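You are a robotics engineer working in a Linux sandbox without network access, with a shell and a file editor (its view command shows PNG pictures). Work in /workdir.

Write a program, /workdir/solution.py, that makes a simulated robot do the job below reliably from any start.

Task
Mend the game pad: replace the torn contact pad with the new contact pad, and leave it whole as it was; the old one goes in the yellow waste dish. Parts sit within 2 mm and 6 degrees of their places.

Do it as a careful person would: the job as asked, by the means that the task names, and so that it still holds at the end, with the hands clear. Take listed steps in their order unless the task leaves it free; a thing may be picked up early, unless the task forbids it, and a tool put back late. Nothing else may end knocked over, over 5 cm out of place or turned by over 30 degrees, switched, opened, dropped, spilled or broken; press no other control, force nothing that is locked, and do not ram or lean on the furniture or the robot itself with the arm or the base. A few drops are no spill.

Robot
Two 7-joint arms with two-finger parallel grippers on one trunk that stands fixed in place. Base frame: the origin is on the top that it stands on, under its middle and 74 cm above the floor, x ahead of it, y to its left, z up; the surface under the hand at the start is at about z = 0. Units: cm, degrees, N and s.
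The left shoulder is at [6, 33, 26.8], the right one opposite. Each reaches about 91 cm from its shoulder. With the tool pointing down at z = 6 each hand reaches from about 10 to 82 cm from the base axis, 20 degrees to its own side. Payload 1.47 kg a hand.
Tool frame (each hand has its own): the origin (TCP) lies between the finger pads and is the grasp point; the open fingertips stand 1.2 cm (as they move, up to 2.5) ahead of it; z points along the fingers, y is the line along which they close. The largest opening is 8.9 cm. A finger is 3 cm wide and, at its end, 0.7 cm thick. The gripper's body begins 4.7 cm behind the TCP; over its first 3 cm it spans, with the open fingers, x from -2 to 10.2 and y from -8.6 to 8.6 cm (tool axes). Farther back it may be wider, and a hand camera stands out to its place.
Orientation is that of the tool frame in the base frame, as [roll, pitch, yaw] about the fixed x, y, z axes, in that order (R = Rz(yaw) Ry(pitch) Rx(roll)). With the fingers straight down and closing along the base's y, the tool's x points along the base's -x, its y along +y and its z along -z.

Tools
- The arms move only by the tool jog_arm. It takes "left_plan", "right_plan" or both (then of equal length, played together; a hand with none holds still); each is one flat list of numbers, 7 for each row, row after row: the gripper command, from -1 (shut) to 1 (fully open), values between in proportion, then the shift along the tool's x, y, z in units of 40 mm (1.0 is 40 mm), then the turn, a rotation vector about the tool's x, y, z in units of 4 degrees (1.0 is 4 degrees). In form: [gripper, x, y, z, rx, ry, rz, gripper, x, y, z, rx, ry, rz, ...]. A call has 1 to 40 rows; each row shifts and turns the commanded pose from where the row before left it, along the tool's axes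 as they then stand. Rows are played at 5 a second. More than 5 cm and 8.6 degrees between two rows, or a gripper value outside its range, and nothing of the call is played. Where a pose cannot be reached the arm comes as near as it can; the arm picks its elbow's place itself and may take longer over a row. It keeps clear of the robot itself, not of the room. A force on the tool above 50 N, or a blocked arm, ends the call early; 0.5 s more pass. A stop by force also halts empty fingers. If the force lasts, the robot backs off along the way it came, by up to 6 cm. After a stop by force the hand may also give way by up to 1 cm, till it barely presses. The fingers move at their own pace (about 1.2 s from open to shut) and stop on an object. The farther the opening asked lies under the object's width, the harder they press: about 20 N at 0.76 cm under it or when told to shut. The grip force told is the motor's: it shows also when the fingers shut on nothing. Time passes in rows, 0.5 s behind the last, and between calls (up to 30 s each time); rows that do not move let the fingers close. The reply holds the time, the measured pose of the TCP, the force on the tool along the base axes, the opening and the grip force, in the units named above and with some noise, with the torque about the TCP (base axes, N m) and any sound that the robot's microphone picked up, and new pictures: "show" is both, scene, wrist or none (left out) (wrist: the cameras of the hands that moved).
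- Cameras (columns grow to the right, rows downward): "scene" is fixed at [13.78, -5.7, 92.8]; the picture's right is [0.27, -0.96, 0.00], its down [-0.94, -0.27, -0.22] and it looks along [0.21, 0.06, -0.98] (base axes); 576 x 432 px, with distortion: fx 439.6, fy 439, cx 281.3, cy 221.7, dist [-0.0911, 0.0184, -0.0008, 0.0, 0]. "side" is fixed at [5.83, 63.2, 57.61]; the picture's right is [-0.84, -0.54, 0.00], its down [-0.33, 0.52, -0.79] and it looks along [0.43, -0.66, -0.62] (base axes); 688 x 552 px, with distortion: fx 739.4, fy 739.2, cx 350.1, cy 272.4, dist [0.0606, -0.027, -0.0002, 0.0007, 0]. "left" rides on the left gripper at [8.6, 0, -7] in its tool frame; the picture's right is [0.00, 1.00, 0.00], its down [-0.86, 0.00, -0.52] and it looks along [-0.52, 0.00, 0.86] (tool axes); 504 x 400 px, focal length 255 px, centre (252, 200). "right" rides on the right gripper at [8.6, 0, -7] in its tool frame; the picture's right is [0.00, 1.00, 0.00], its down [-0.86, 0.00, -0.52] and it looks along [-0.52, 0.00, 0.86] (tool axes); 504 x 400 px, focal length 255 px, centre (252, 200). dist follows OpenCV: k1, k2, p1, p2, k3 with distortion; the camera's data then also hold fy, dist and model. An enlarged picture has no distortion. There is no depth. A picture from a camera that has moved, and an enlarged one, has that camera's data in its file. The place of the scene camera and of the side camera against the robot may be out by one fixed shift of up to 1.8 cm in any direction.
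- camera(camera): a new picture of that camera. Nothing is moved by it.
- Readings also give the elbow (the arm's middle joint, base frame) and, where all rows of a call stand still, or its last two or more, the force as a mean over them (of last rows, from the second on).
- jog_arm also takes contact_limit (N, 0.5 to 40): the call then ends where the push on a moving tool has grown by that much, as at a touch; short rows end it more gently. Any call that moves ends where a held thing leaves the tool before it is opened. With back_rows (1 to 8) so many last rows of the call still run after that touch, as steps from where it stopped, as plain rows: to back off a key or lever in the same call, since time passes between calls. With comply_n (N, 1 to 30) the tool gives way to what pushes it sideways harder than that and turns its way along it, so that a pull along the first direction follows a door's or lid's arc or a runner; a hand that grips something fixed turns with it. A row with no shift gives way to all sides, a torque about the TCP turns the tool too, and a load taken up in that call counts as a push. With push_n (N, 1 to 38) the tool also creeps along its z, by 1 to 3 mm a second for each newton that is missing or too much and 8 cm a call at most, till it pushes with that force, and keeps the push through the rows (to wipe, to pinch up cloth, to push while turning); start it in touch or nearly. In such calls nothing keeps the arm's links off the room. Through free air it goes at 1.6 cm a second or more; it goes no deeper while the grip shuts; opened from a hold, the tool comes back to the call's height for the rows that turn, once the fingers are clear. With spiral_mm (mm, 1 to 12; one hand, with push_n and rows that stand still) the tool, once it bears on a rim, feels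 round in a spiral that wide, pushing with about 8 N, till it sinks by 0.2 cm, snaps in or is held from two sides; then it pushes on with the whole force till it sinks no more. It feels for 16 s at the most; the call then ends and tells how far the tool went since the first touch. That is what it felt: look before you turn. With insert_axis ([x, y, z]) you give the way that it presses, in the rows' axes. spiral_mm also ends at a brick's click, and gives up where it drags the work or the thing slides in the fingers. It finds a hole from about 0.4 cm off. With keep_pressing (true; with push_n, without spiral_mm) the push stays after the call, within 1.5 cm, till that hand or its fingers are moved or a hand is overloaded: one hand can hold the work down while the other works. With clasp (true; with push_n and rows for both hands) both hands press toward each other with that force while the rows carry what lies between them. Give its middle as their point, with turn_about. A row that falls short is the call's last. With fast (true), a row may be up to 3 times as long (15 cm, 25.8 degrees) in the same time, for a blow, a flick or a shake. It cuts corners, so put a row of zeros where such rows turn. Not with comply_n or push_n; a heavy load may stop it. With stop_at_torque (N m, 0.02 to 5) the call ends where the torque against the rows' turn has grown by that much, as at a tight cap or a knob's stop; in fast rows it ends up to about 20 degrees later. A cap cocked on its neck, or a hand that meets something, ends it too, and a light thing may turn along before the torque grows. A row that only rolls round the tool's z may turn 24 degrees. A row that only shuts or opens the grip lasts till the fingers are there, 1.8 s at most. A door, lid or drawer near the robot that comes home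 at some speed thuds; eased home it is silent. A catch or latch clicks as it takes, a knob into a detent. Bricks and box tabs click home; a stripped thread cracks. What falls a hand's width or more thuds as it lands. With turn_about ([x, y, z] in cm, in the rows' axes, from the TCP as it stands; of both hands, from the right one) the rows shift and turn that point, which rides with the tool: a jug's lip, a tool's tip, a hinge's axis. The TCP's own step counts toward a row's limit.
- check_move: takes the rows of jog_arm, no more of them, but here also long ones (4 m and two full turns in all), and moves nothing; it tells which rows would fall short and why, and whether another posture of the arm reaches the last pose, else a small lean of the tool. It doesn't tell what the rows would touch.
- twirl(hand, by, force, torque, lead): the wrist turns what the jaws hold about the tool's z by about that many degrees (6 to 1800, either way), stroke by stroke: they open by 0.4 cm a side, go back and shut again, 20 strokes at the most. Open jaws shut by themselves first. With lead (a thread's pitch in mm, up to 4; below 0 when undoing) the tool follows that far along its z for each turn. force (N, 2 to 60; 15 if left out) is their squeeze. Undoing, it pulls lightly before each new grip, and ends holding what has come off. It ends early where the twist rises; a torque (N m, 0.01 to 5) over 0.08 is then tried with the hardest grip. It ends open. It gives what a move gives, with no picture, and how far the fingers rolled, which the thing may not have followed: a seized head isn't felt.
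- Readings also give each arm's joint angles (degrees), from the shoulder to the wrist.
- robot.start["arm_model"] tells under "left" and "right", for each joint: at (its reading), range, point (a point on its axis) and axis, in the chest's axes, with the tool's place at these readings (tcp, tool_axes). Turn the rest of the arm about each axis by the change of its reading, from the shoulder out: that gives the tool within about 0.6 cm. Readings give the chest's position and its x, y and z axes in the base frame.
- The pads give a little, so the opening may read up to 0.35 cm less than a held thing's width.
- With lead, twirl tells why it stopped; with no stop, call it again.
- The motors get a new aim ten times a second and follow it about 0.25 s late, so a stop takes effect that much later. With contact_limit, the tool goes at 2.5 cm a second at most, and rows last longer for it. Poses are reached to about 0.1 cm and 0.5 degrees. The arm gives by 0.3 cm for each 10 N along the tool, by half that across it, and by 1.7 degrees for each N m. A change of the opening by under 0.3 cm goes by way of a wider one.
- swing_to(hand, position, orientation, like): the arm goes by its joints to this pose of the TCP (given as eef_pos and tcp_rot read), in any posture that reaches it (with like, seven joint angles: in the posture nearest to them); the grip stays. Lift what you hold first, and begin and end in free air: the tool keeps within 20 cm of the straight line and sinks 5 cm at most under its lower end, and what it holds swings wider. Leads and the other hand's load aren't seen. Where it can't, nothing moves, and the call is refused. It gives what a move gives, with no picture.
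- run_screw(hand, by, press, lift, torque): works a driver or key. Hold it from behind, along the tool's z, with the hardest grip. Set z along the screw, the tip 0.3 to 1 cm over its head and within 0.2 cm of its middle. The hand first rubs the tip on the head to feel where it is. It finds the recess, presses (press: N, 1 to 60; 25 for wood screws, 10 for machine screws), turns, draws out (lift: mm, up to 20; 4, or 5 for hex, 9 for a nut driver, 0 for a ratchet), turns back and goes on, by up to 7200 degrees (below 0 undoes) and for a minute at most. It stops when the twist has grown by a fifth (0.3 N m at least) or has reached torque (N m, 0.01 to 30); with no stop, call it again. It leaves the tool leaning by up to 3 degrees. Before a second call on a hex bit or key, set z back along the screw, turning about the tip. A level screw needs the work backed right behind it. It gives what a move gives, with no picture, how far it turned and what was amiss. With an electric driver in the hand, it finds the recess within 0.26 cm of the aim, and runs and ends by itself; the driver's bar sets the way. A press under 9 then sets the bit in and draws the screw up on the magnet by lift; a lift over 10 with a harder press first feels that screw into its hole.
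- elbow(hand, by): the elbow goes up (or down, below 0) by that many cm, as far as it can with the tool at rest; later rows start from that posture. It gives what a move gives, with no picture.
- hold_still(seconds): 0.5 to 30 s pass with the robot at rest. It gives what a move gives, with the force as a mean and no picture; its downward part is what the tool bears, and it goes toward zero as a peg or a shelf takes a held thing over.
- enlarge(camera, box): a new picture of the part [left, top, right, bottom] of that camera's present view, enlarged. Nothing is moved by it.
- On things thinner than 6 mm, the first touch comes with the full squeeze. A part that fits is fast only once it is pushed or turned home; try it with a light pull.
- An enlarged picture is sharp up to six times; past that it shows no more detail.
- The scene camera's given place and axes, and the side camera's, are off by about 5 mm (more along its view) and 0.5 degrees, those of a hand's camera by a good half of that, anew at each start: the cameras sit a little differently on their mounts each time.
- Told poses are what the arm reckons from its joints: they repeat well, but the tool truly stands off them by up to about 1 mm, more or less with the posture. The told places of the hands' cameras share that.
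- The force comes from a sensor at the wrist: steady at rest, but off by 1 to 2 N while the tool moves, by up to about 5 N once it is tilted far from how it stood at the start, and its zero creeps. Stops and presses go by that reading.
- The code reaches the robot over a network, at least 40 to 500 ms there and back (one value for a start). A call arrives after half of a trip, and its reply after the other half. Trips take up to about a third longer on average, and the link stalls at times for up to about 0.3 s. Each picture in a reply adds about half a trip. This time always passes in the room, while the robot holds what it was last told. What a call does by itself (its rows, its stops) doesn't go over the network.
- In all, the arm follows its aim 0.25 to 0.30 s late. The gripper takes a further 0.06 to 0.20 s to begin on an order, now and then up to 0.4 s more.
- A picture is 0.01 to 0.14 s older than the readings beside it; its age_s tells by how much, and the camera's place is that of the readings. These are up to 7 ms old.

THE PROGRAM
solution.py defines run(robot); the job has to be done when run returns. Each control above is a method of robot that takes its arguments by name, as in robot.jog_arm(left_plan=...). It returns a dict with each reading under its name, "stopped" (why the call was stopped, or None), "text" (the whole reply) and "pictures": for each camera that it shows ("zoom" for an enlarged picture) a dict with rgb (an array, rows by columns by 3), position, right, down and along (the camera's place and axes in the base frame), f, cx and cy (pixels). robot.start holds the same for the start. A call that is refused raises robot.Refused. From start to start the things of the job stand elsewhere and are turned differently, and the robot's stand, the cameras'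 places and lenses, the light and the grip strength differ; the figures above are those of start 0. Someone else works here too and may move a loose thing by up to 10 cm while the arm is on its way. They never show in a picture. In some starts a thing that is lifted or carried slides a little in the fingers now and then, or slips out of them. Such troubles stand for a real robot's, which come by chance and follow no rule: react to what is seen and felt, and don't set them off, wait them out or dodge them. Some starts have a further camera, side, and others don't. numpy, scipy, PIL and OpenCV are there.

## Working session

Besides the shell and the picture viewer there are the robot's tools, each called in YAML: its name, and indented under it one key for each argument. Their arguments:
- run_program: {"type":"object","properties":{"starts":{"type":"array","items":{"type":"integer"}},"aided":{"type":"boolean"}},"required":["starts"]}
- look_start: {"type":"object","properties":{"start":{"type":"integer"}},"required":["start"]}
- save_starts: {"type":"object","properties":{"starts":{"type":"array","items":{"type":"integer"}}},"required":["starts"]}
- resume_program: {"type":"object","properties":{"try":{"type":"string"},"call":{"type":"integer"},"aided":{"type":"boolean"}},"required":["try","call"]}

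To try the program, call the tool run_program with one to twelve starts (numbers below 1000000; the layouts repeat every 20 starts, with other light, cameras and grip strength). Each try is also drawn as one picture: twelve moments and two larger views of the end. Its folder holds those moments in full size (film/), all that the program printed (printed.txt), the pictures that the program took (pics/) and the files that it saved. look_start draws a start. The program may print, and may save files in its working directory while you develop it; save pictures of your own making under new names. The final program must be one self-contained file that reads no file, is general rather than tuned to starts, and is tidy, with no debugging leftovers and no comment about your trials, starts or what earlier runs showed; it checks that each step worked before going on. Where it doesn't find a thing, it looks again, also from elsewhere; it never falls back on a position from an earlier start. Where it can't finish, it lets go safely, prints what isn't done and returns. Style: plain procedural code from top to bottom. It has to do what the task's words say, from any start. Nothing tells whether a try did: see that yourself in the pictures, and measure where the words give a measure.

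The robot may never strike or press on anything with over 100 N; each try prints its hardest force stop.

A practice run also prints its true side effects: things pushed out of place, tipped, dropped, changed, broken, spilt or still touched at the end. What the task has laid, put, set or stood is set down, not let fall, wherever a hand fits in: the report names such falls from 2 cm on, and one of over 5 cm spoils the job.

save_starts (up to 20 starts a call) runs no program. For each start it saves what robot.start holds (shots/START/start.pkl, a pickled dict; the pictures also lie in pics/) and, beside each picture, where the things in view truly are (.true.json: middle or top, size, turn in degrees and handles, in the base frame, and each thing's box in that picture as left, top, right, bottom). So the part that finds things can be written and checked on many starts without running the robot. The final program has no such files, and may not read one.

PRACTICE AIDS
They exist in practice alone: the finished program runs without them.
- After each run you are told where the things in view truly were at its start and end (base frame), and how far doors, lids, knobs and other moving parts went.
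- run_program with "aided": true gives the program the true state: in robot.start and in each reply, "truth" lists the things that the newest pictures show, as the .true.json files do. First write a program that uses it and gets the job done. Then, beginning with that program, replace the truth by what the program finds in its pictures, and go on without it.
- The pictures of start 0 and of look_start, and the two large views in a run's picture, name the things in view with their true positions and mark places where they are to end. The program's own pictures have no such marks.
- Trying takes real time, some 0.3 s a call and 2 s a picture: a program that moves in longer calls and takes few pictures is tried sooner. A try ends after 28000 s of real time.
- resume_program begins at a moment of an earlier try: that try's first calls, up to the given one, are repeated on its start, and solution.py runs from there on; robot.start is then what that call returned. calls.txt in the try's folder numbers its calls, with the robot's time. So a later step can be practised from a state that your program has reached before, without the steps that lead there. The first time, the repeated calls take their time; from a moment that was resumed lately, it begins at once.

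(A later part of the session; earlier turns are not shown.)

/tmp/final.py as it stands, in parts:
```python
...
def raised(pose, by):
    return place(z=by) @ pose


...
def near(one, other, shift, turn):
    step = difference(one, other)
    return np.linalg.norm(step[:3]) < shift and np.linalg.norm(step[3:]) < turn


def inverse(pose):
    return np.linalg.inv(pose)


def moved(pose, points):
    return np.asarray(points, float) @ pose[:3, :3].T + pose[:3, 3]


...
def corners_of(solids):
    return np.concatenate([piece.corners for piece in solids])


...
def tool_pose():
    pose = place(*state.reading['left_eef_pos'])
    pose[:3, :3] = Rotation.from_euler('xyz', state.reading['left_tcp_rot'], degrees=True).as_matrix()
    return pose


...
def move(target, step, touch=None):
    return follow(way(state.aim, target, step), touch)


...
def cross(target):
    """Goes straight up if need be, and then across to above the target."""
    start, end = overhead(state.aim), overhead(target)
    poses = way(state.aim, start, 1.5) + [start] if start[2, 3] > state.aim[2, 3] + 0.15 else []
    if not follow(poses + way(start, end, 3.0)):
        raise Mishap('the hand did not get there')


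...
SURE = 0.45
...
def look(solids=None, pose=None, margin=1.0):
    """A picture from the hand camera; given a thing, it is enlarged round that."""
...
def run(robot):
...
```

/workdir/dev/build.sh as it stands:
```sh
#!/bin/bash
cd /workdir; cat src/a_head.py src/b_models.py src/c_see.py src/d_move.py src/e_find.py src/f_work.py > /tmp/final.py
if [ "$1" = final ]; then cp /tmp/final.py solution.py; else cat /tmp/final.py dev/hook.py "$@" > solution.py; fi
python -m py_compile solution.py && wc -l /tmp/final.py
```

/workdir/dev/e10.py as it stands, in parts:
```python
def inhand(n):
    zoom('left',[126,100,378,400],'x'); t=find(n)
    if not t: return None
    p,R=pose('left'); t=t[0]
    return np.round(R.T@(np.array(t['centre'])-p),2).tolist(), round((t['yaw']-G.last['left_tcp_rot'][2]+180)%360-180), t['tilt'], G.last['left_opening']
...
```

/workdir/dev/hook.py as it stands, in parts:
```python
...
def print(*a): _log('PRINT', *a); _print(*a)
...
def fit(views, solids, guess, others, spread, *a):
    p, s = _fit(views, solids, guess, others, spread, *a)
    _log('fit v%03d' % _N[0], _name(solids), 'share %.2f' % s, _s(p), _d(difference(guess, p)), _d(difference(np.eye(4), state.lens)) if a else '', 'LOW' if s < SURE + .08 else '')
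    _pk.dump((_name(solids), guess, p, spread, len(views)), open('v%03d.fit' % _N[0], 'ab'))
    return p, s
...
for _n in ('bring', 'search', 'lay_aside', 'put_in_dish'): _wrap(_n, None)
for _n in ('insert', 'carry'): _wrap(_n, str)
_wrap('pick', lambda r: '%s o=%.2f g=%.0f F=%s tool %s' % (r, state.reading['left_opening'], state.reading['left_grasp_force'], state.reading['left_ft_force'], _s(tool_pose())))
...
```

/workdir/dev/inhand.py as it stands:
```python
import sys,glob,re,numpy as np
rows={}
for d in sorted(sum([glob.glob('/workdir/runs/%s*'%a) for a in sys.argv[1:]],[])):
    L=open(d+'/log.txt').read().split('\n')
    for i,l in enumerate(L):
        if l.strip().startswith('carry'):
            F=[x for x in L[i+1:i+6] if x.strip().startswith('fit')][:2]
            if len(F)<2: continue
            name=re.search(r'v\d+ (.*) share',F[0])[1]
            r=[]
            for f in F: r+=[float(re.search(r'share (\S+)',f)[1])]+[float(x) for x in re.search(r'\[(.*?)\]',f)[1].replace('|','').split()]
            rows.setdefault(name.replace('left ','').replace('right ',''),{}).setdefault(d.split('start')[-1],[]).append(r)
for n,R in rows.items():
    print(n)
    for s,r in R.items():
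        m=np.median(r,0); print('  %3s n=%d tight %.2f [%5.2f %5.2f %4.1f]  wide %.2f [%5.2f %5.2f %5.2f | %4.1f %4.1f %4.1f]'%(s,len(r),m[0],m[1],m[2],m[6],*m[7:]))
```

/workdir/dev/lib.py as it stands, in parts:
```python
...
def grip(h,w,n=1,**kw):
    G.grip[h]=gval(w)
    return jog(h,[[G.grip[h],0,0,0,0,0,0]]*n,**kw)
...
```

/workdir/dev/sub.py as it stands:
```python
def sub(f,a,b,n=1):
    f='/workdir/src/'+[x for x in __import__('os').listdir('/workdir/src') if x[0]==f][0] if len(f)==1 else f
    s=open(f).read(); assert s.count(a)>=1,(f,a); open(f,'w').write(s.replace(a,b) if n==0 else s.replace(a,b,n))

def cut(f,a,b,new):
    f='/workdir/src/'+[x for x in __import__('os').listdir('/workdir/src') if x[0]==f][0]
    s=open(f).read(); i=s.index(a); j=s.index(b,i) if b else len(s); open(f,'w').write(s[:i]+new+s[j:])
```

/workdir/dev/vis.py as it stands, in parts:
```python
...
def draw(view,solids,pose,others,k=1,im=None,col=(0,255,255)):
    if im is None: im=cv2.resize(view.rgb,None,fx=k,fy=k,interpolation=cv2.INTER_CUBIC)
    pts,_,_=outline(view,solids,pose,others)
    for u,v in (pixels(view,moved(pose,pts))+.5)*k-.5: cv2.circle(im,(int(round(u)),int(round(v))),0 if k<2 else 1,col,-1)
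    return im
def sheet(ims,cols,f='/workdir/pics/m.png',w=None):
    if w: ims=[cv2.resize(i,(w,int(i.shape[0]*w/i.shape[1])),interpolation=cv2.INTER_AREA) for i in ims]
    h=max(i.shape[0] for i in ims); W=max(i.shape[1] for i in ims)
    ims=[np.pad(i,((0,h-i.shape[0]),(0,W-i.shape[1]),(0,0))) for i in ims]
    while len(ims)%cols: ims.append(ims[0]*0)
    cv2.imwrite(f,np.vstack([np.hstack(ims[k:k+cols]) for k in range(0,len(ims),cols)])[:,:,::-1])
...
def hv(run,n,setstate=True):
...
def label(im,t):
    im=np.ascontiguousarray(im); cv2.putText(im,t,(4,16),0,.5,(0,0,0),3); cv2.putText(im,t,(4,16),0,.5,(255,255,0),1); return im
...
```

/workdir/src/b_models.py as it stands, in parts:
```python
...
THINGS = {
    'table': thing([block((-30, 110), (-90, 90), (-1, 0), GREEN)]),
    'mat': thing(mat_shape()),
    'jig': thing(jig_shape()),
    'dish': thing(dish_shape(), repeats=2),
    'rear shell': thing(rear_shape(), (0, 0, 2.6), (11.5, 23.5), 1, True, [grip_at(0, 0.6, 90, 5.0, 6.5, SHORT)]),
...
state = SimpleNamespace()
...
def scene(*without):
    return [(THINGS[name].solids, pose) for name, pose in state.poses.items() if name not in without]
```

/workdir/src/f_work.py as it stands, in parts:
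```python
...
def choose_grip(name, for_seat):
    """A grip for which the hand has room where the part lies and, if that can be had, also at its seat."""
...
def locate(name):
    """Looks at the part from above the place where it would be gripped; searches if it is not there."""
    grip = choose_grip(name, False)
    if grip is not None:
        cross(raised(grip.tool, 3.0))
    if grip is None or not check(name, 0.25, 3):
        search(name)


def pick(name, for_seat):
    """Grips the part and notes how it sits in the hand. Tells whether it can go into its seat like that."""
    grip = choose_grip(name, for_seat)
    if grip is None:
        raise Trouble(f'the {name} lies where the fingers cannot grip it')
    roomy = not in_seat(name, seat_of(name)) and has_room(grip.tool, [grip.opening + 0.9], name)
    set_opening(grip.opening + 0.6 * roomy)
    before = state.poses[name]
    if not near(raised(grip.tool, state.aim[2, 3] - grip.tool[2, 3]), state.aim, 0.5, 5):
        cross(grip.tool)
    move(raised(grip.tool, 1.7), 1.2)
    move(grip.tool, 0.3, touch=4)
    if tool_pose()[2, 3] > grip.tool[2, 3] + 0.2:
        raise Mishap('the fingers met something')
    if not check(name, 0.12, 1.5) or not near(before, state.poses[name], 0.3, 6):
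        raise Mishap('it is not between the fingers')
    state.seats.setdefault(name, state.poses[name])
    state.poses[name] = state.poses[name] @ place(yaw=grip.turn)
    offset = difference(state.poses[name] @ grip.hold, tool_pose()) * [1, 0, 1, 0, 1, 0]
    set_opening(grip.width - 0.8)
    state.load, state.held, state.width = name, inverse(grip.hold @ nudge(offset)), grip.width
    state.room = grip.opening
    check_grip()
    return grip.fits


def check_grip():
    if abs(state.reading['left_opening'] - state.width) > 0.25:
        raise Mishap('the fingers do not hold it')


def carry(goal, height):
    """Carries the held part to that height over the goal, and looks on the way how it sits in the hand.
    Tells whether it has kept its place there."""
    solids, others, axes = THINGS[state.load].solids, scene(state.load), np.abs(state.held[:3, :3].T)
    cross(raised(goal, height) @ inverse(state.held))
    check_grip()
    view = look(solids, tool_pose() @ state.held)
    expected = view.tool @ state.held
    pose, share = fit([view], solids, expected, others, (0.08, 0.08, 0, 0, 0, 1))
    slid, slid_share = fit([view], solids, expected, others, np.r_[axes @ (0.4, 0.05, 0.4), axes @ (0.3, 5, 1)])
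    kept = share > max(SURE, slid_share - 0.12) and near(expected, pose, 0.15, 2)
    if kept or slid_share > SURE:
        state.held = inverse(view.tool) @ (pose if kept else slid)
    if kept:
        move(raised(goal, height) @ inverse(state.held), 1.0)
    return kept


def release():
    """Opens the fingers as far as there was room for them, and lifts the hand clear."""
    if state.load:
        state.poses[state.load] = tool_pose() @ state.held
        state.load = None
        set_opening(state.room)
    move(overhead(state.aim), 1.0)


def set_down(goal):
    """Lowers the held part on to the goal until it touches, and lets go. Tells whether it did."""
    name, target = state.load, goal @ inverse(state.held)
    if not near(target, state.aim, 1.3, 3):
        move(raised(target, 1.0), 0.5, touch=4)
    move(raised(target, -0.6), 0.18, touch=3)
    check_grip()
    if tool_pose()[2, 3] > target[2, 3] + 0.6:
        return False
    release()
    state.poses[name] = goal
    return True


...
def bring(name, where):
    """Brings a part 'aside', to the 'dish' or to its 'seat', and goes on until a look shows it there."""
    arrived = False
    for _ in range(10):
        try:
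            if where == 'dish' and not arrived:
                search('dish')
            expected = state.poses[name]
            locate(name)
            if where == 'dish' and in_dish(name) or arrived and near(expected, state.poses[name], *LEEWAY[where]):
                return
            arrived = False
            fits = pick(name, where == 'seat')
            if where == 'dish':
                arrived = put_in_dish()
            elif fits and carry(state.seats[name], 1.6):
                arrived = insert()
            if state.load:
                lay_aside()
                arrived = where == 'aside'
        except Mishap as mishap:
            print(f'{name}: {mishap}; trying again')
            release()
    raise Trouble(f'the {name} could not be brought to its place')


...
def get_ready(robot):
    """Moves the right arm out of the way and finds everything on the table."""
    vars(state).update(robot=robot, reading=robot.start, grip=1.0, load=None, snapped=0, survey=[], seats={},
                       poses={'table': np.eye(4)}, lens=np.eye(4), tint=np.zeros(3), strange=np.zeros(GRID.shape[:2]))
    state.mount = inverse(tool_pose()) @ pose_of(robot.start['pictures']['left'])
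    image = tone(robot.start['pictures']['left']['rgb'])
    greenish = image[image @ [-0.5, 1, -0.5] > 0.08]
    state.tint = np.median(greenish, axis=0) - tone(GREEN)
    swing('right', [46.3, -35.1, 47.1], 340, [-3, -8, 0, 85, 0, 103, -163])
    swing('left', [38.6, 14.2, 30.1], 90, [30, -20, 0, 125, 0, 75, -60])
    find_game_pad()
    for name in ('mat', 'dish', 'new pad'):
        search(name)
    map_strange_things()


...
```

```bash
cd /workdir && grep -n "bring new pad" -A50 runs/022_start23/log.txt | cut -c1-170 | head -64; grep -n "rear shell aside" -A22 runs/022_start22/log.txt | cut -c1-170
```

```text
166:bring new pad seat t=313 j3=-14
167-  fit v052 new pad share 0.89 (16.24 -5.28 -0.00 y78.0 t0.0) [0.02 0.02 0.00 | 0.0 0.0 0.2]  
168-  pick new pad True t=316 j3=-4
169-    move t=323 touch 4 ok off 0.02 -0.04 0.02 F [-0.1, 0.7, 0.1] o 3.81  
170-    fit v053 new pad share 0.80 (16.24 -5.24 -0.00 y78.6 t0.0) [0.04 0.01 0.00 | 0.0 0.0 0.5]  
171-    -> True o=2.79 g=27 F=[0.0, 0.6, 0.6] tool (16.25 -5.32 2.77 y78.1 t0.4)
172-  carry (36.94 15.49 2.20 y0.5 t0.0) t=326 j3=-3
173-    fit v054 new pad share 0.72 (36.93 15.56 4.58 y0.4 t0.5) [-0.02 -0.01 -0.00 | 0.0 0.0 0.1]  
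174-    fit v054 new pad share 0.86 (36.93 15.53 4.58 y0.3 t1.6) [-0.02 -0.04 0.00 | -2.1 -0.0 0.1]  
175-    -> False
176-  lay_aside t=330 j3=-30
177-    carry (33.50 27.00 0.40 y0.3 t0.0) t=330 j3=-30
178-      fit v055 new pad share 0.69 (33.42 26.99 4.61 y0.3 t0.2) [-0.00 0.00 0.00 | 0.0 0.0 0.0]  
179-      fit v055 new pad share 0.68 (33.42 26.97 4.63 y0.2 t0.3) [-0.00 -0.02 0.02 | -0.2 -0.0 0.0]  
180-      -> True
181-    move t=337 touch 3 STOP off -0.04 -0.01 0.66 F [0.1, 0.6, 0.4] o 2.79  
182-  fit v056 new pad share 0.92 (33.43 27.01 0.40 y0.4 t0.0) [-0.07 0.01 0.00 | 0.0 0.0 0.1]  
183-  pick new pad True t=342 j3=-36
184-    move t=349 touch 4 ok off -0.01 0.03 -0.02 F [-0.1, 0.3, 0.1] o 3.81  
185-    fit v057 new pad share 0.79 (33.42 27.04 0.40 y0.6 t0.0) [-0.01 0.04 0.00 | 0.0 0.0 0.2]  
186-    -> True o=2.79 g=27 F=[-0.2, 0.4, 0.5] tool (33.45 27.04 3.14 y90.6 t0.2)
187-  carry (36.94 15.49 2.20 y0.5 t0.0) t=352 j3=-40
188-    fit v058 new pad share 0.72 (36.83 15.43 4.61 y0.8 t0.0) [-0.03 -0.04 0.00 | -0.0 0.0 0.3]  
189-    fit v058 new pad share 0.89 (36.83 15.42 4.57 y0.9 t2.8) [-0.03 -0.05 -0.04 | -2.8 -0.1 0.3]  
190-    -> False
191-  lay_aside t=355 j3=-29
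192-    carry (33.00 27.00 0.40 y0.3 t0.0) t=355 j3=-29
193-      fit v059 new pad share 0.68 (32.99 27.09 4.54 y-0.1 t0.1) [-0.00 0.00 0.00 | -0.0 0.0 0.0]  
194-      fit v059 new pad share 0.68 (32.99 27.07 4.56 y-0.1 t0.3) [-0.00 -0.01 0.02 | 0.3 -0.0 0.0]  
195-      -> True
196-    move t=363 touch 3 STOP off -0.04 -0.04 0.68 F [0.0, 0.4, 0.4] o 2.79  
197-  fit v060 new pad share 0.96 (32.97 26.96 0.40 y0.4 t0.0) [-0.03 -0.04 0.00 | 0.0 0.0 0.1]  
198-  pick new pad True t=368 j3=-36
199-    move t=375 touch 4 ok off -0.02 0.05 -0.00 F [-0.6, 0.4, 0.3] o 3.67  
200-    fit v061 new pad share 0.82 (32.95 26.98 0.40 y0.5 t0.0) [-0.02 0.02 0.00 | 0.0 0.0 0.1]  
201-    -> True o=2.79 g=27 F=[-0.4, 0.5, 0.4] tool (32.95 27.00 3.15 y90.2 t0.1)
202-  carry (36.94 15.49 2.20 y0.5 t0.0) t=378 j3=-40
203-    fit v062 new pad share 0.72 (36.92 15.50 4.52 y0.8 t0.2) [-0.03 -0.01 0.00 | 0.0 0.0 0.0]  
204-    fit v062 new pad share 0.87 (36.92 15.48 4.50 y0.8 t2.4) [-0.03 -0.03 -0.02 | -2.6 -0.1 0.1]  
205-    -> False
206-  lay_aside t=380 j3=-30
207-    carry (33.00 27.00 0.40 y0.3 t0.0) t=380 j3=-30
208-      fit v063 new pad share 0.66 (32.96 27.08 4.59 y0.2 t0.3) [-0.00 0.00 0.00 | 0.0 0.0 -0.1]  
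209-      fit v063 new pad share 0.67 (32.96 27.07 4.60 y0.3 t0.3) [-0.00 -0.01 0.01 | 0.1 -0.0 -0.0]  
210-      -> True
211-    move t=389 touch 3 STOP off 0.05 0.01 0.67 F [0.1, 0.2, 0.8] o 2.79  
212-  fit v064 new pad share 0.96 (33.05 27.02 0.40 y0.4 t0.0) [0.05 0.02 0.00 | 0.0 0.0 0.1]  
213-  pick new pad True t=394 j3=-37
214-    move t=400 touch 4 ok off -0.03 -0.03 0.04 F [-0.4, 0.2, 0.5] o 3.67  
215-    fit v065 new pad share 0.80 (33.04 27.06 0.40 y0.7 t0.0) [-0.00 0.04 0.00 | 0.0 0.0 0.3]  
216-    -> True o=2.79 g=27 F=[-0.3, 0.3, 0.3] tool (33.04 26.98 3.18 y90.4 t0.1)
33:bring rear shell aside t=54 j3=-29
34-  fit v012 rear shell share 0.91 (26.98 5.99 2.60 y0.3 t0.0) [0.01 -0.06 0.00 | 0.0 0.0 0.0]  
35-  pick rear shell False t=58 j3=11
36-    move t=63 touch 4 ok off 0.02 0.00 -0.02 F [-0.3, -0.1, 0.4] o 6.47  
37-    fit v013 rear shell share 0.82 (26.96 6.02 2.60 y0.3 t0.0) [-0.01 0.03 0.00 | 0.0 0.0 -0.0]  
38-    -> False o=4.99 g=22 F=[-0.5, 0.0, 0.6] tool (26.99 5.98 5.47 y90.4 t0.0)
39-  lay_aside t=66 j3=11
40-    carry (38.50 29.50 0.40 y0.3 t0.0) t=66 j3=11
41-      move t=70 touch None ok off 0.09 -0.02 -0.00 F [-0.3, 0.1, -0.2] o 4.99 HEARD: POP 
42-      fit v014 rear shell share 0.30 (38.66 29.47 4.87 y-0.4 t0.1) [0.04 -0.08 0.00 | -0.0 -0.0 -0.8]  LOW
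43-      fit v014 rear shell share 0.75 (38.54 29.38 3.95 y2.5 t3.7) [-0.07 -0.18 -0.92 | -3.7 -0.3 2.1]  
44-      -> False
45-    move t=72 touch 4 ok off 0.01 0.00 0.07 F [-0.1, 0.3, 0.4] o 4.99  
46-    move t=73 touch 3 STOP off 0.05 -0.05 1.37 F [-0.6, 0.4, 1.0] o 4.81  
47-    carry (38.50 47.00 -0.00 y0.3 t0.0) t=73 j3=-14
48-      fit v015 rear shell share 0.56 (38.38 47.06 4.85 y-1.0 t0.0) [-0.09 -0.06 0.00 | 0.0 -0.0 -1.6]  
49-      fit v015 rear shell share 0.89 (38.49 47.17 4.49 y-0.4 t2.1) [0.02 0.05 -0.36 | 1.0 -1.8 -1.0]  
50-      -> False
51-    move t=79 touch 4 ok off -0.06 0.07 0.01 F [-0.1, 0.0, -0.2] o 4.81  
52-    move t=81 touch 3 STOP off 0.10 0.01 0.96 F [-0.7, -0.2, 3.1] o 3.95  
53-  PRINT rear shell: the fingers do not hold it; trying again
54-  fit v016 rear shell share 0.71 (38.63 46.67 0.36 y-0.0 t0.1) [0.02 -0.34 0.00 | 0.0 -0.0 -0.1]  
55-  pick rear shell False t=84 j3=-33
```

```bash
cd /workdir && cat > dev/pic.py <<'EOF'
exec(open('/workdir/dev/vis.py').read())
# usage: pic.py run n[:k] ... ; draws fit k (default last) on picture n
ims=[]; run=None
for a in sys.argv[1:]:
    if '_' in a: run=a; continue
    n,*k=a.split(':'); v=hv(run,int(n))
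    im=v.rgb.copy(); t=''
    if v.fits and k!=['n']:
        nm,g,p,sp,nv=v.fits[int(k[0]) if k else -1]
        if nm in THINGS: im=draw(v,THINGS[nm].solids,p,scene(nm)); t=nm
    ims.append(label(im,'%s %s %s'%(run[4:],a,t)))
sheet(ims,3 if len(ims)>4 else 2,w=504)
EOF
python dev/pic.py 022_start22 14 15 16 34 35 36 022_start23 54:0 54:1 55:0
```

```text
(no output)
```

View /workdir/pics/m.png

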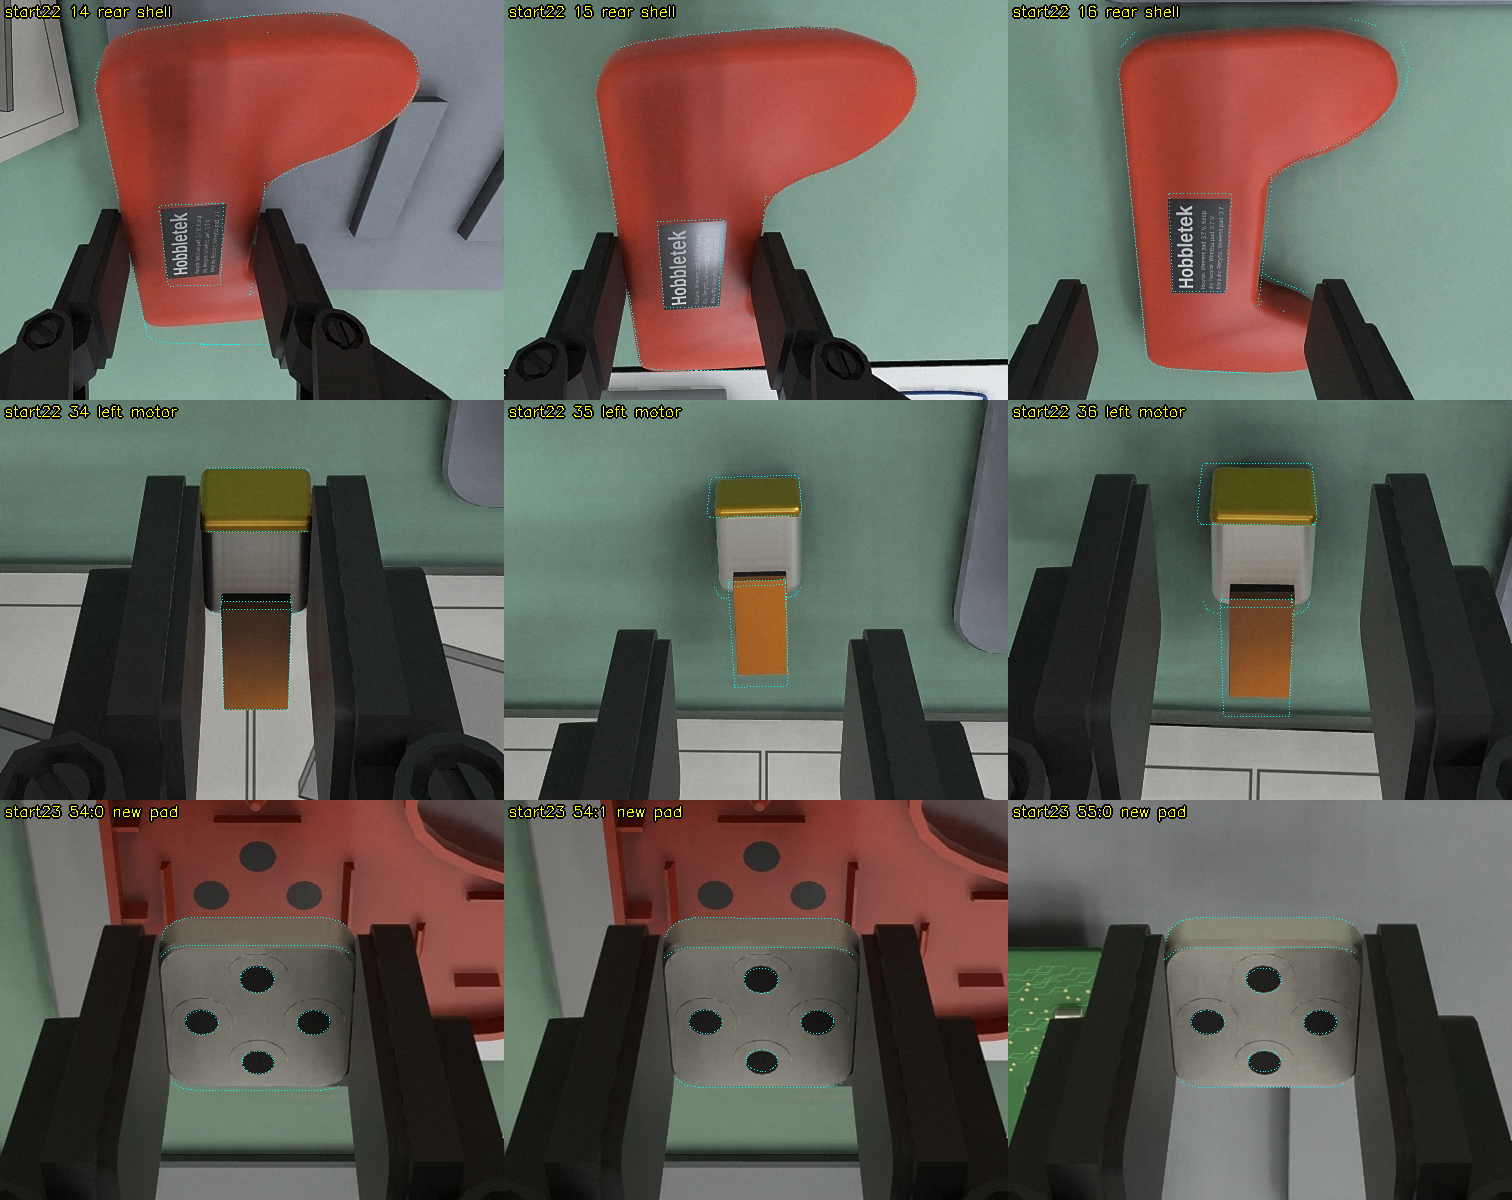

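```bash
cd /workdir && python - <<'EOF'
exec(open('dev/sub.py').read())
cut('f','def carry(goal, height):','def release():','''def kept_in_hand():
    """Looks how the held part sits in the hand, and tells whether it has kept its place there."""
    solids, others, axes = THINGS[state.load].solids, scene(state.load), np.abs(state.held[:3, :3].T)
    check_grip()
    view = look(solids, tool_pose() @ state.held)
    expected, corners = view.tool @ state.held, corners_of(solids)
    pose, share = fit([view], solids, expected, others, (0.08, 0.08, 0, 0, 0, 1))
    slid, slid_share = fit([view], solids, expected, others, np.r_[axes @ (0.4, 0.05, 0.4), axes @ (0.3, 5, 1)])
    drift = np.linalg.norm(moved(slid, corners) - moved(pose, corners), axis=1).max()
    kept = share > SURE and near(expected, pose, 0.17, 2) and (share > slid_share - 0.12 or drift < 0.18)
    if kept or slid_share > SURE:
        state.held = inverse(view.tool) @ (pose if kept else slid)
    state.steady &= kept
    return kept


def carry(goal, height):
    """Carries the held part to that height over the goal. Tells whether it has kept its place in the hand."""
    cross(raised(goal, height) @ inverse(state.held))
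    if kept_in_hand():
        move(raised(goal, height) @ inverse(state.held), 1.0)
    return state.steady


''')
sub('f',"""    state.room = grip.opening
""","""    state.room, state.steady = grip.opening, True
""")
sub('f',"""    if tool_pose()[2, 3] > target[2, 3] + 0.6:
        return False""","""    if tool_pose()[2, 3] > target[2, 3] + 0.6 and state.steady and kept_in_hand():
        return False""")
sub('f',"""    grip = choose_grip(name, False)
    if grip is not None:""","""    grip = choose_grip(name, False) if state.steady else None
    state.steady = True
    if grip is not None:""")
sub('f',"""            print(f'{name}: {mishap}; trying again')
""","""            print(f'{name}: {mishap}; trying again')
            state.steady = False
""")
sub('f',"load=None, snapped=0,","load=None, steady=True, snapped=0,")
sub('/workdir/dev/hook.py',"for _n in ('insert', 'carry')","for _n in ('insert', 'carry', 'kept_in_hand')")
sub('/workdir/dev/inhand.py',"startswith('carry')","startswith('kept_in')")
EOF
grep -n "def bring" -A26 src/f_work.py; dev/build.sh
```

```text
235:def bring(name, where):
236-    """Brings a part 'aside', to the 'dish' or to its 'seat', and goes on until a look shows it there."""
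237-    arrived = False
238-    for _ in range(10):
239-        try:
240-            if where == 'dish' and not arrived:
241-                search('dish')
242-            expected = state.poses[name]
243-            locate(name)
244-            if where == 'dish' and in_dish(name) or arrived and near(expected, state.poses[name], *LEEWAY[where]):
245-                return
246-            arrived = False
247-            fits = pick(name, where == 'seat')
248-            if where == 'dish':
249-                arrived = put_in_dish()
250-            elif fits and carry(state.seats[name], 1.6):
251-                arrived = insert()
252-            if state.load:
253-                lay_aside()
254-                arrived = where == 'aside'
255-        except Mishap as mishap:
256-            print(f'{name}: {mishap}; trying again')
257-            state.steady = False
258-            release()
259-    raise Trouble(f'the {name} could not be brought to its place')
260-
261-
1104 /tmp/final.py
```

run_program:
  starts: [22,23,20,24,26,27,28,29,30,31]

```text
start 22: the program ran to its end; ended at 553 s after 451 calls; force stops 0; side effects: none; picture: runs/023_start22/film.png
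truly, at the start (base frame, cm): new contact pad middle [38.5, 0.3, 0.3], turned 86.0 degrees; game pad front shell middle [25.2, 6.0, 2.9], turned -90.0 degrees; shoulder key middle [29.1, 9.8, 3.1], turned -90.0 degrees; shoulder key middle [29.1, 2.2, 3.1], turned -90.0 degrees; game pad rear shell middle [25.2, 6.0, 3.7], turned -90.0 degrees; yellow waste dish top [23.0, -10.9, 0.4], turned -161.0 degrees; game pad leaflet middle [53.6, 6.0, 13.3], turned -90.0 degrees; parts mat middle [27.2, 29.5, 0.6], turned -90.0 degrees; waste dish middle [23.0, -10.9, 1.2], turned -161.0 degrees
truly, at the end (base frame, cm): new contact pad middle [27.0, 10.4, 2.5], turned 90.0 degrees; arrow key rubber middle [27.0, 1.6, 2.5], turned -90.0 degrees; game pad board middle [27.6, 18.0, 1.0], turned -51.0 degrees; game pad front shell middle [25.2, 6.0, 2.9], turned -90.0 degrees; inner frame middle [13.6, 6.1, 0.3], turned -90.0 degrees; rumble motor middle [39.8, 15.9, 0.8], turned -90.0 degrees; rumble motor middle [15.9, -4.1, 0.8], turned -90.0 degrees; shoulder key middle [34.5, 12.4, 0.9], turned -90.0 degrees; shoulder key middle [33.7, -5.0, 0.9], turned -90.0 degrees; pouch cell middle [38.0, 6.0, 0.4], turned -90.0 degrees; game pad rear shell middle [36.8, 29.6, 1.5], turned -90.0 degrees; yellow waste dish top [23.0, -10.9, 0.4], turned -161.0 degrees; parts mat middle [27.2, 29.5, 0.6], turned -90.0 degrees; game pad leaflet middle [53.6, 6.0, 13.3], turned -90.0 degrees; waste dish middle [23.0, -10.9, 1.2], turned -161.0 degrees
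cell: it slipped out of the fingers; trying again
board: it slipped out of the fingers; trying again
board: it slipped out of the fingers; trying again
board: it slipped out of the fingers; trying again
board: it slipped out of the fingers; trying again
board: the fingers do not hold it; trying again
board: the fingers met something; trying again
board: the fingers do not hold it; trying again
board: the fingers do not hold it; trying again
board: the fingers do not hold it; trying again
board: the fingers do not hold it; trying again
Stopped: the board could not be brought to its place. Not done: fit the new pad and close the game pad

start 23: the program ran to its end; ended at 599 s after 422 calls; force stops 0; side effects: none; picture: runs/023_start23/film.png
truly, at the start (base frame, cm): new contact pad middle [16.3, -5.3, 0.3], turned -12.0 degrees; game pad front shell middle [35.2, 11.0, 2.9], turned -90.0 degrees; shoulder key middle [39.1, 14.8, 3.1], turned -90.0 degrees; shoulder key middle [39.1, 7.2, 3.1], turned -90.0 degrees; game pad rear shell middle [35.2, 11.0, 3.7], turned -90.0 degrees; yellow waste dish top [31.4, -6.4, 0.4], turned -170.0 degrees; parts mat middle [37.2, 34.5, 0.6], turned -90.0 degrees; game pad leaflet middle [63.6, 11.0, 13.3], turned -90.0 degrees; waste dish middle [31.4, -6.4, 1.2], turned -170.0 degrees
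truly, at the end (base frame, cm): new contact pad middle [37.0, 15.4, 2.5], turned 0.0 degrees; arrow key rubber middle [37.0, 6.6, 2.5], turned -90.0 degrees; game pad front shell middle [35.2, 11.0, 2.9], turned -90.0 degrees; inner frame middle [37.0, 11.0, 3.4], turned -90.0 degrees; rumble motor middle [33.8, 5.7, 3.0], turned -89.0 degrees; shoulder key middle [39.1, 14.8, 3.1], turned -90.0 degrees; shoulder key middle [39.1, 7.2, 3.1], turned -90.0 degrees; game pad rear shell middle [35.2, 11.0, 3.7], turned -90.0 degrees; torn contact pad middle [31.5, -6.5, 0.7], turned -81.0 degrees; yellow waste dish top [31.4, -6.4, 0.4], turned -170.0 degrees; waste dish middle [31.4, -6.4, 1.2], turned -170.0 degrees; game pad leaflet middle [63.6, 11.0, 13.3], turned -90.0 degrees; parts mat middle [37.2, 34.5, 0.6], turned -90.0 degrees
The new contact pad is in, the game pad is closed and the torn pad lies in the dish.

start 20: the program ran to its end; ended at 475 s after 416 calls; force stops 0; side effects: none; picture: runs/023_start20/film.png
truly, at the start (base frame, cm): new contact pad middle [50.4, -9.7, 0.3], turned -86.0 degrees; game pad front shell middle [35.2, 6.0, 2.9], turned -90.0 degrees; shoulder key middle [39.1, 9.8, 3.1], turned -90.0 degrees; shoulder key middle [39.1, 2.2, 3.1], turned -90.0 degrees; game pad rear shell middle [35.2, 6.0, 3.7], turned -90.0 degrees; yellow waste dish top [30.5, -11.3, 0.4], turned 22.0 degrees; waste dish middle [30.5, -11.3, 1.2], turned 22.0 degrees; parts mat middle [37.2, 29.5, 0.6], turned -90.0 degrees; game pad leaflet middle [63.6, 6.0, 13.3], turned -90.0 degrees
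truly, at the end (base frame, cm): new contact pad middle [37.0, 10.4, 2.5], turned -90.0 degrees; game pad front shell middle [35.2, 6.0, 2.9], turned -90.0 degrees; inner frame middle [37.0, 6.0, 3.4], turned -90.0 degrees; rumble motor middle [33.8, 0.7, 3.0], turned -90.0 degrees; shoulder key middle [39.1, 9.8, 3.1], turned -90.0 degrees; shoulder key middle [39.1, 2.2, 3.1], turned -90.0 degrees; pouch cell middle [37.0, 6.0, 4.0], turned -91.0 degrees; game pad rear shell middle [35.2, 6.0, 3.7], turned -90.0 degrees; torn contact pad middle [30.4, -11.4, 0.7], turned -158.0 degrees; yellow waste dish top [30.5, -11.3, 0.4], turned 22.0 degrees; waste dish middle [30.5, -11.3, 1.2], turned 22.0 degrees; game pad leaflet middle [63.6, 6.0, 13.3], turned -90.0 degrees; parts mat middle [37.2, 29.5, 0.6], turned -90.0 degrees
new pad: it is not between the fingers; trying again
The new contact pad is in, the game pad is closed and the torn pad lies in the dish.

start 24: the program ran to its end; ended at 855 s after 625 calls; force stops 0; side effects: none; picture: runs/023_start24/film.png
truly, at the start (base frame, cm): new contact pad middle [38.5, -4.4, 0.3], turned -9.0 degrees; game pad front shell middle [25.2, 11.0, 2.9], turned -90.0 degrees; shoulder key middle [29.1, 14.8, 3.1], turned -90.0 degrees; shoulder key middle [29.1, 7.2, 3.1], turned -90.0 degrees; game pad rear shell middle [25.2, 11.0, 3.7], turned -90.0 degrees; yellow waste dish top [23.0, -6.1, 0.4], turned -2.0 degrees; game pad leaflet middle [53.6, 11.0, 13.3], turned -90.0 degrees; parts mat middle [27.2, 34.5, 0.6], turned -90.0 degrees; waste dish middle [23.0, -6.1, 1.2], turned -2.0 degrees
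truly, at the end (base frame, cm): new contact pad middle [27.0, 15.4, 2.5], turned 0.0 degrees; arrow key rubber middle [27.0, 6.6, 2.5], turned -90.0 degrees; game pad board middle [27.0, 11.0, 3.1], turned -90.0 degrees; game pad front shell middle [25.2, 11.0, 2.9], turned -90.0 degrees; inner frame middle [27.0, 11.0, 3.4], turned -90.0 degrees; rumble motor middle [23.8, 16.3, 3.0], turned -90.0 degrees; rumble motor middle [23.8, 5.7, 3.0], turned -90.0 degrees; shoulder key middle [29.1, 14.8, 3.1], turned -90.0 degrees; shoulder key middle [29.1, 7.2, 3.1], turned -90.0 degrees; pouch cell middle [38.0, 11.0, 0.4], turned -90.0 degrees; game pad rear shell middle [36.7, 34.5, 1.5], turned -90.0 degrees; torn contact pad middle [23.0, -6.2, 0.7], turned -92.0 degrees; yellow waste dish top [23.0, -6.1, 0.4], turned -2.0 degrees; game pad leaflet middle [53.6, 11.0, 13.3], turned -90.0 degrees; waste dish middle [23.0, -6.1, 1.2], turned -2.0 degrees; parts mat middle [27.2, 34.5, 0.6], turned -90.0 degrees
Stopped: the cell could not be brought to its place. Not done: fit the new pad and close the game pad

start 26: the program ran to its end; ended at 448 s after 393 calls; force stops 0; side effects: none; picture: runs/023_start26/film.png
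truly, at the start (base frame, cm): new contact pad middle [45.7, -14.5, 0.3], turned -103.0 degrees; game pad front shell middle [35.2, 6.0, 2.9], turned -90.0 degrees; shoulder key middle [39.1, 9.8, 3.1], turned -90.0 degrees; shoulder key middle [39.1, 2.2, 3.1], turned -90.0 degrees; game pad rear shell middle [35.2, 6.0, 3.7], turned -90.0 degrees; yellow waste dish top [34.8, -13.6, 0.4], turned 83.0 degrees; waste dish middle [34.8, -13.6, 1.2], turned 83.0 degrees; game pad leaflet middle [63.6, 6.0, 13.3], turned -90.0 degrees; parts mat middle [37.2, 29.5, 0.6], turned -90.0 degrees
truly, at the end (base frame, cm): new contact pad middle [36.9, 10.4, 2.5], turned -90.0 degrees; game pad board middle [37.0, 6.0, 3.1], turned -90.0 degrees; game pad front shell middle [35.2, 6.0, 2.9], turned -90.0 degrees; inner frame middle [37.0, 6.0, 3.4], turned -90.0 degrees; rumble motor middle [33.8, 11.3, 3.0], turned -90.0 degrees; rumble motor middle [33.8, 0.7, 3.0], turned -90.0 degrees; shoulder key middle [51.6, 13.4, 0.9], turned -101.0 degrees; shoulder key middle [39.1, 2.2, 3.1], turned -90.0 degrees; pouch cell middle [48.1, 6.1, 0.4], turned -90.0 degrees; game pad rear shell middle [46.8, 29.4, 1.5], turned -90.0 degrees; torn contact pad middle [34.9, -13.7, 0.7], turned -96.0 degrees; yellow waste dish top [34.8, -13.6, 0.4], turned 83.0 degrees; game pad leaflet middle [63.6, 6.0, 13.3], turned -90.0 degrees; parts mat middle [37.2, 29.5, 0.6], turned -90.0 degrees; waste dish middle [34.8, -13.6, 1.2], turned 83.0 degrees
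board: it slipped out of the fingers; trying again
Stopped: the left key lies where the fingers cannot grip it. Not done: fit the new pad and close the game pad

start 27: the program ran to its end; ended at 484 s after 400 calls; force stops 0; side effects: none; picture: runs/023_start27/film.png
truly, at the start (base frame, cm): new contact pad middle [44.5, -16.1, 0.3], turned 135.0 degrees; game pad front shell middle [30.2, 1.0, 2.9], turned -90.0 degrees; shoulder key middle [34.1, 4.8, 3.1], turned -90.0 degrees; shoulder key middle [34.2, -2.8, 3.1], turned -90.0 degrees; game pad rear shell middle [30.2, 1.0, 3.7], turned -90.0 degrees; yellow waste dish top [26.7, -15.8, 0.4], turned -149.0 degrees; game pad leaflet middle [58.6, 1.0, 13.3], turned -90.0 degrees; parts mat middle [32.2, 24.5, 0.6], turned -90.0 degrees; waste dish middle [26.7, -15.8, 1.2], turned -149.0 degrees
truly, at the end (base frame, cm): new contact pad middle [32.0, 5.4, 2.5], turned 180.0 degrees; arrow key rubber middle [32.0, -3.4, 2.5], turned -90.0 degrees; game pad front shell middle [30.2, 1.0, 2.9], turned -90.0 degrees; inner frame middle [32.0, 1.0, 3.4], turned -90.0 degrees; rumble motor middle [28.9, -4.3, 3.0], turned -90.0 degrees; shoulder key middle [34.1, 4.8, 3.1], turned -90.0 degrees; shoulder key middle [34.2, -2.8, 3.1], turned -90.0 degrees; game pad rear shell middle [30.2, 1.0, 3.7], turned -90.0 degrees; torn contact pad middle [26.7, -16.0, 0.7], turned -149.0 degrees; yellow waste dish top [26.7, -15.8, 0.4], turned -149.0 degrees; waste dish middle [26.7, -15.8, 1.2], turned -149.0 degrees; game pad leaflet middle [58.6, 1.0, 13.3], turned -90.0 degrees; parts mat middle [32.2, 24.5, 0.6], turned -90.0 degrees
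The new contact pad is in, the game pad is closed and the torn pad lies in the dish.

start 28: the program ran to its end; ended at 839 s after 662 calls; force stops 0; side effects: none; picture: runs/023_start28/film.png
truly, at the start (base frame, cm): new contact pad middle [34.5, -4.9, 0.3], turned 127.0 degrees; game pad front shell middle [30.2, 11.0, 2.9], turned -90.0 degrees; shoulder key middle [34.1, 14.8, 3.1], turned -90.0 degrees; shoulder key middle [34.1, 7.2, 3.1], turned -90.0 degrees; game pad rear shell middle [30.2, 11.0, 3.7], turned -90.0 degrees; yellow waste dish top [26.7, -18.0, 0.4], turned -90.0 degrees; waste dish middle [26.7, -18.0, 1.2], turned -90.0 degrees; game pad leaflet middle [58.6, 11.0, 13.3], turned -90.0 degrees; parts mat middle [32.2, 34.5, 0.6], turned -90.0 degrees
truly, at the end (base frame, cm): new contact pad middle [32.0, 15.4, 2.5], turned -180.0 degrees; arrow key rubber middle [32.0, 6.6, 2.5], turned -90.0 degrees; game pad board middle [32.0, 11.0, 3.1], turned -90.0 degrees; game pad front shell middle [30.2, 11.0, 2.9], turned -90.0 degrees; inner frame middle [32.0, 11.0, 3.4], turned -90.0 degrees; rumble motor middle [28.8, 16.3, 3.0], turned -90.0 degrees; rumble motor middle [28.8, 5.7, 3.0], turned -91.0 degrees; shoulder key middle [34.1, 14.8, 3.1], turned -90.0 degrees; shoulder key middle [34.1, 7.2, 3.1], turned -90.0 degrees; pouch cell middle [32.0, 11.0, 4.0], turned -91.0 degrees; game pad rear shell middle [30.2, 11.0, 3.7], turned -90.0 degrees; torn contact pad middle [26.8, -18.1, 0.7], turned -90.0 degrees; yellow waste dish top [26.7, -18.1, 0.4], turned -90.0 degrees; game pad leaflet middle [58.6, 11.0, 13.3], turned -90.0 degrees; parts mat middle [32.2, 34.5, 0.6], turned -90.0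 degrees; waste dish middle [26.7, -18.1, 1.2], turned -90.0 degrees
right motor: it slipped out of the fingers; trying again
The new contact pad is in, the game pad is closed and the torn pad lies in the dish.

start 29: the program ran to its end; ended at 476 s after 444 calls; force stops 0; side effects: none; picture: runs/023_start29/film.png
truly, at the start (base frame, cm): new contact pad middle [26.8, -17.3, 0.3], turned 91.0 degrees; game pad front shell middle [30.2, 6.0, 2.9], turned -90.0 degrees; shoulder key middle [34.1, 9.8, 3.1], turned -90.0 degrees; shoulder key middle [34.1, 2.2, 3.1], turned -90.0 degrees; game pad rear shell middle [30.2, 6.0, 3.7], turned -90.0 degrees; yellow waste dish top [39.7, -16.1, 0.4], turned -61.0 degrees; game pad leaflet middle [58.6, 6.0, 13.3], turned -90.0 degrees; parts mat middle [32.2, 29.5, 0.6], turned -90.0 degrees; waste dish middle [39.7, -16.1, 1.2], turned -61.0 degrees
truly, at the end (base frame, cm): new contact pad middle [32.0, 10.4, 2.5], turned 90.0 degrees; arrow key rubber middle [32.0, 1.6, 2.5], turned -90.0 degrees; game pad board middle [32.0, 6.0, 3.1], turned -90.0 degrees; game pad front shell middle [30.2, 6.0, 2.9], turned -90.0 degrees; inner frame middle [32.0, 6.0, 3.4], turned -90.0 degrees; rumble motor middle [28.8, 11.3, 3.0], turned -89.0 degrees; shoulder key middle [34.1, 9.8, 3.1], turned -90.0 degrees; shoulder key middle [34.1, 2.2, 3.1], turned -90.0 degrees; pouch cell middle [32.0, 6.0, 4.0], turned -90.0 degrees; game pad rear shell middle [30.2, 6.0, 3.7], turned -90.0 degrees; torn contact pad middle [39.5, -16.4, 0.7], turned -151.0 degrees; yellow waste dish top [39.7, -16.1, 0.4], turned -61.0 degrees; game pad leaflet middle [58.6, 6.0, 13.3], turned -90.0 degrees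; waste dish middle [39.7, -16.1, 1.2], turned -61.0 degrees; parts mat middle [32.2, 29.5, 0.6], turned -90.0 degrees
The new contact pad is in, the game pad is closed and the torn pad lies in the dish.

start 30: the program ran to its end; ended at 1064 s after 649 calls; force stops 0; side effects: none; picture: runs/023_start30/film.png
truly, at the start (base frame, cm): new contact pad middle [36.0, 5.9, 0.3], turned 80.0 degrees; game pad front shell middle [25.2, 6.0, 2.9], turned -90.0 degrees; shoulder key middle [29.1, 9.8, 3.1], turned -90.0 degrees; shoulder key middle [29.1, 2.2, 3.1], turned -90.0 degrees; game pad rear shell middle [25.2, 6.0, 3.7], turned -90.0 degrees; yellow waste dish top [29.2, -15.0, 0.4], turned -56.0 degrees; game pad leaflet middle [53.6, 6.0, 13.3], turned -90.0 degrees; waste dish middle [29.2, -15.0, 1.2], turned -56.0 degrees; parts mat middle [27.2, 29.5, 0.6], turned -90.0 degrees
truly, at the end (base frame, cm): new contact pad middle [27.0, 10.4, 2.5], turned 90.0 degrees; game pad board middle [27.0, 6.1, 3.1], turned -90.0 degrees; game pad front shell middle [25.2, 6.0, 2.9], turned -90.0 degrees; inner frame middle [27.0, 6.0, 3.4], turned -90.0 degrees; rumble motor middle [23.8, 11.3, 3.0], turned -89.0 degrees; shoulder key middle [29.1, 9.8, 3.1], turned -90.0 degrees; shoulder key middle [29.1, 2.2, 3.1], turned -90.0 degrees; game pad rear shell middle [25.2, 6.0, 3.7], turned -90.0 degrees; torn contact pad middle [29.1, -15.0, 0.7], turned -146.0 degrees; yellow waste dish top [29.2, -15.0, 0.4], turned -56.0 degrees; waste dish middle [29.2, -15.0, 1.2], turned -56.0 degrees; game pad leaflet middle [53.6, 6.0, 13.3], turned -90.0 degrees; parts mat middle [27.2, 29.5, 0.6], turned -90.0 degrees
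Stopped: the rear shell could not be brought to its place. Not done: fit the new pad and close the game pad

start 31: the program ran to its end; ended at 326 s after 305 calls; force stops 0; side effects: none; picture: runs/023_start31/film.png
truly, at the start (base frame, cm): new contact pad middle [35.2, 1.8, 0.3], turned 164.0 degrees; game pad front shell middle [25.2, 6.0, 2.9], turned -90.0 degrees; shoulder key middle [29.1, 9.8, 3.1], turned -90.0 degrees; shoulder key middle [29.1, 2.2, 3.1], turned -90.0 degrees; game pad rear shell middle [25.2, 6.0, 3.7], turned -90.0 degrees; yellow waste dish top [22.9, -14.8, 0.4], turned 121.0 degrees; game pad leaflet middle [53.6, 6.0, 13.3], turned -90.0 degrees; parts mat middle [27.2, 29.5, 0.6], turned -90.0 degrees; waste dish middle [22.9, -14.8, 1.2], turned 121.0 degrees
truly, at the end (base frame, cm): new contact pad middle [27.0, 10.4, 2.5], turned -180.0 degrees; arrow key rubber middle [27.0, 1.6, 2.5], turned -90.0 degrees; game pad board middle [27.0, 6.0, 3.1], turned -90.0 degrees; game pad front shell middle [25.2, 6.0, 2.9], turned -90.0 degrees; inner frame middle [27.0, 6.0, 3.4], turned -90.0 degrees; rumble motor middle [39.8, 16.0, 0.8], turned -90.0 degrees; rumble motor middle [7.4, -4.6, 0.8], turned -90.0 degrees; shoulder key middle [34.5, 13.0, 0.9], turned -90.0 degrees; shoulder key middle [37.5, -2.0, 0.9], turned -90.0 degrees; pouch cell middle [38.1, 6.5, 0.4], turned -90.0 degrees; game pad rear shell middle [36.7, 29.5, 1.5], turned -91.0 degrees; torn contact pad middle [22.7, -15.1, 0.7], turned -149.0 degrees; yellow waste dish top [22.9, -14.8, 0.4], turned 121.0 degrees; waste dish middle [22.9, -14.8, 1.2], turned 121.0 degrees; parts mat middle [27.2, 29.5, 0.6],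 turned -90.0 degrees
Stopped: the right motor lies where the fingers cannot grip it. Not done: fit the new pad and close the game pad
```

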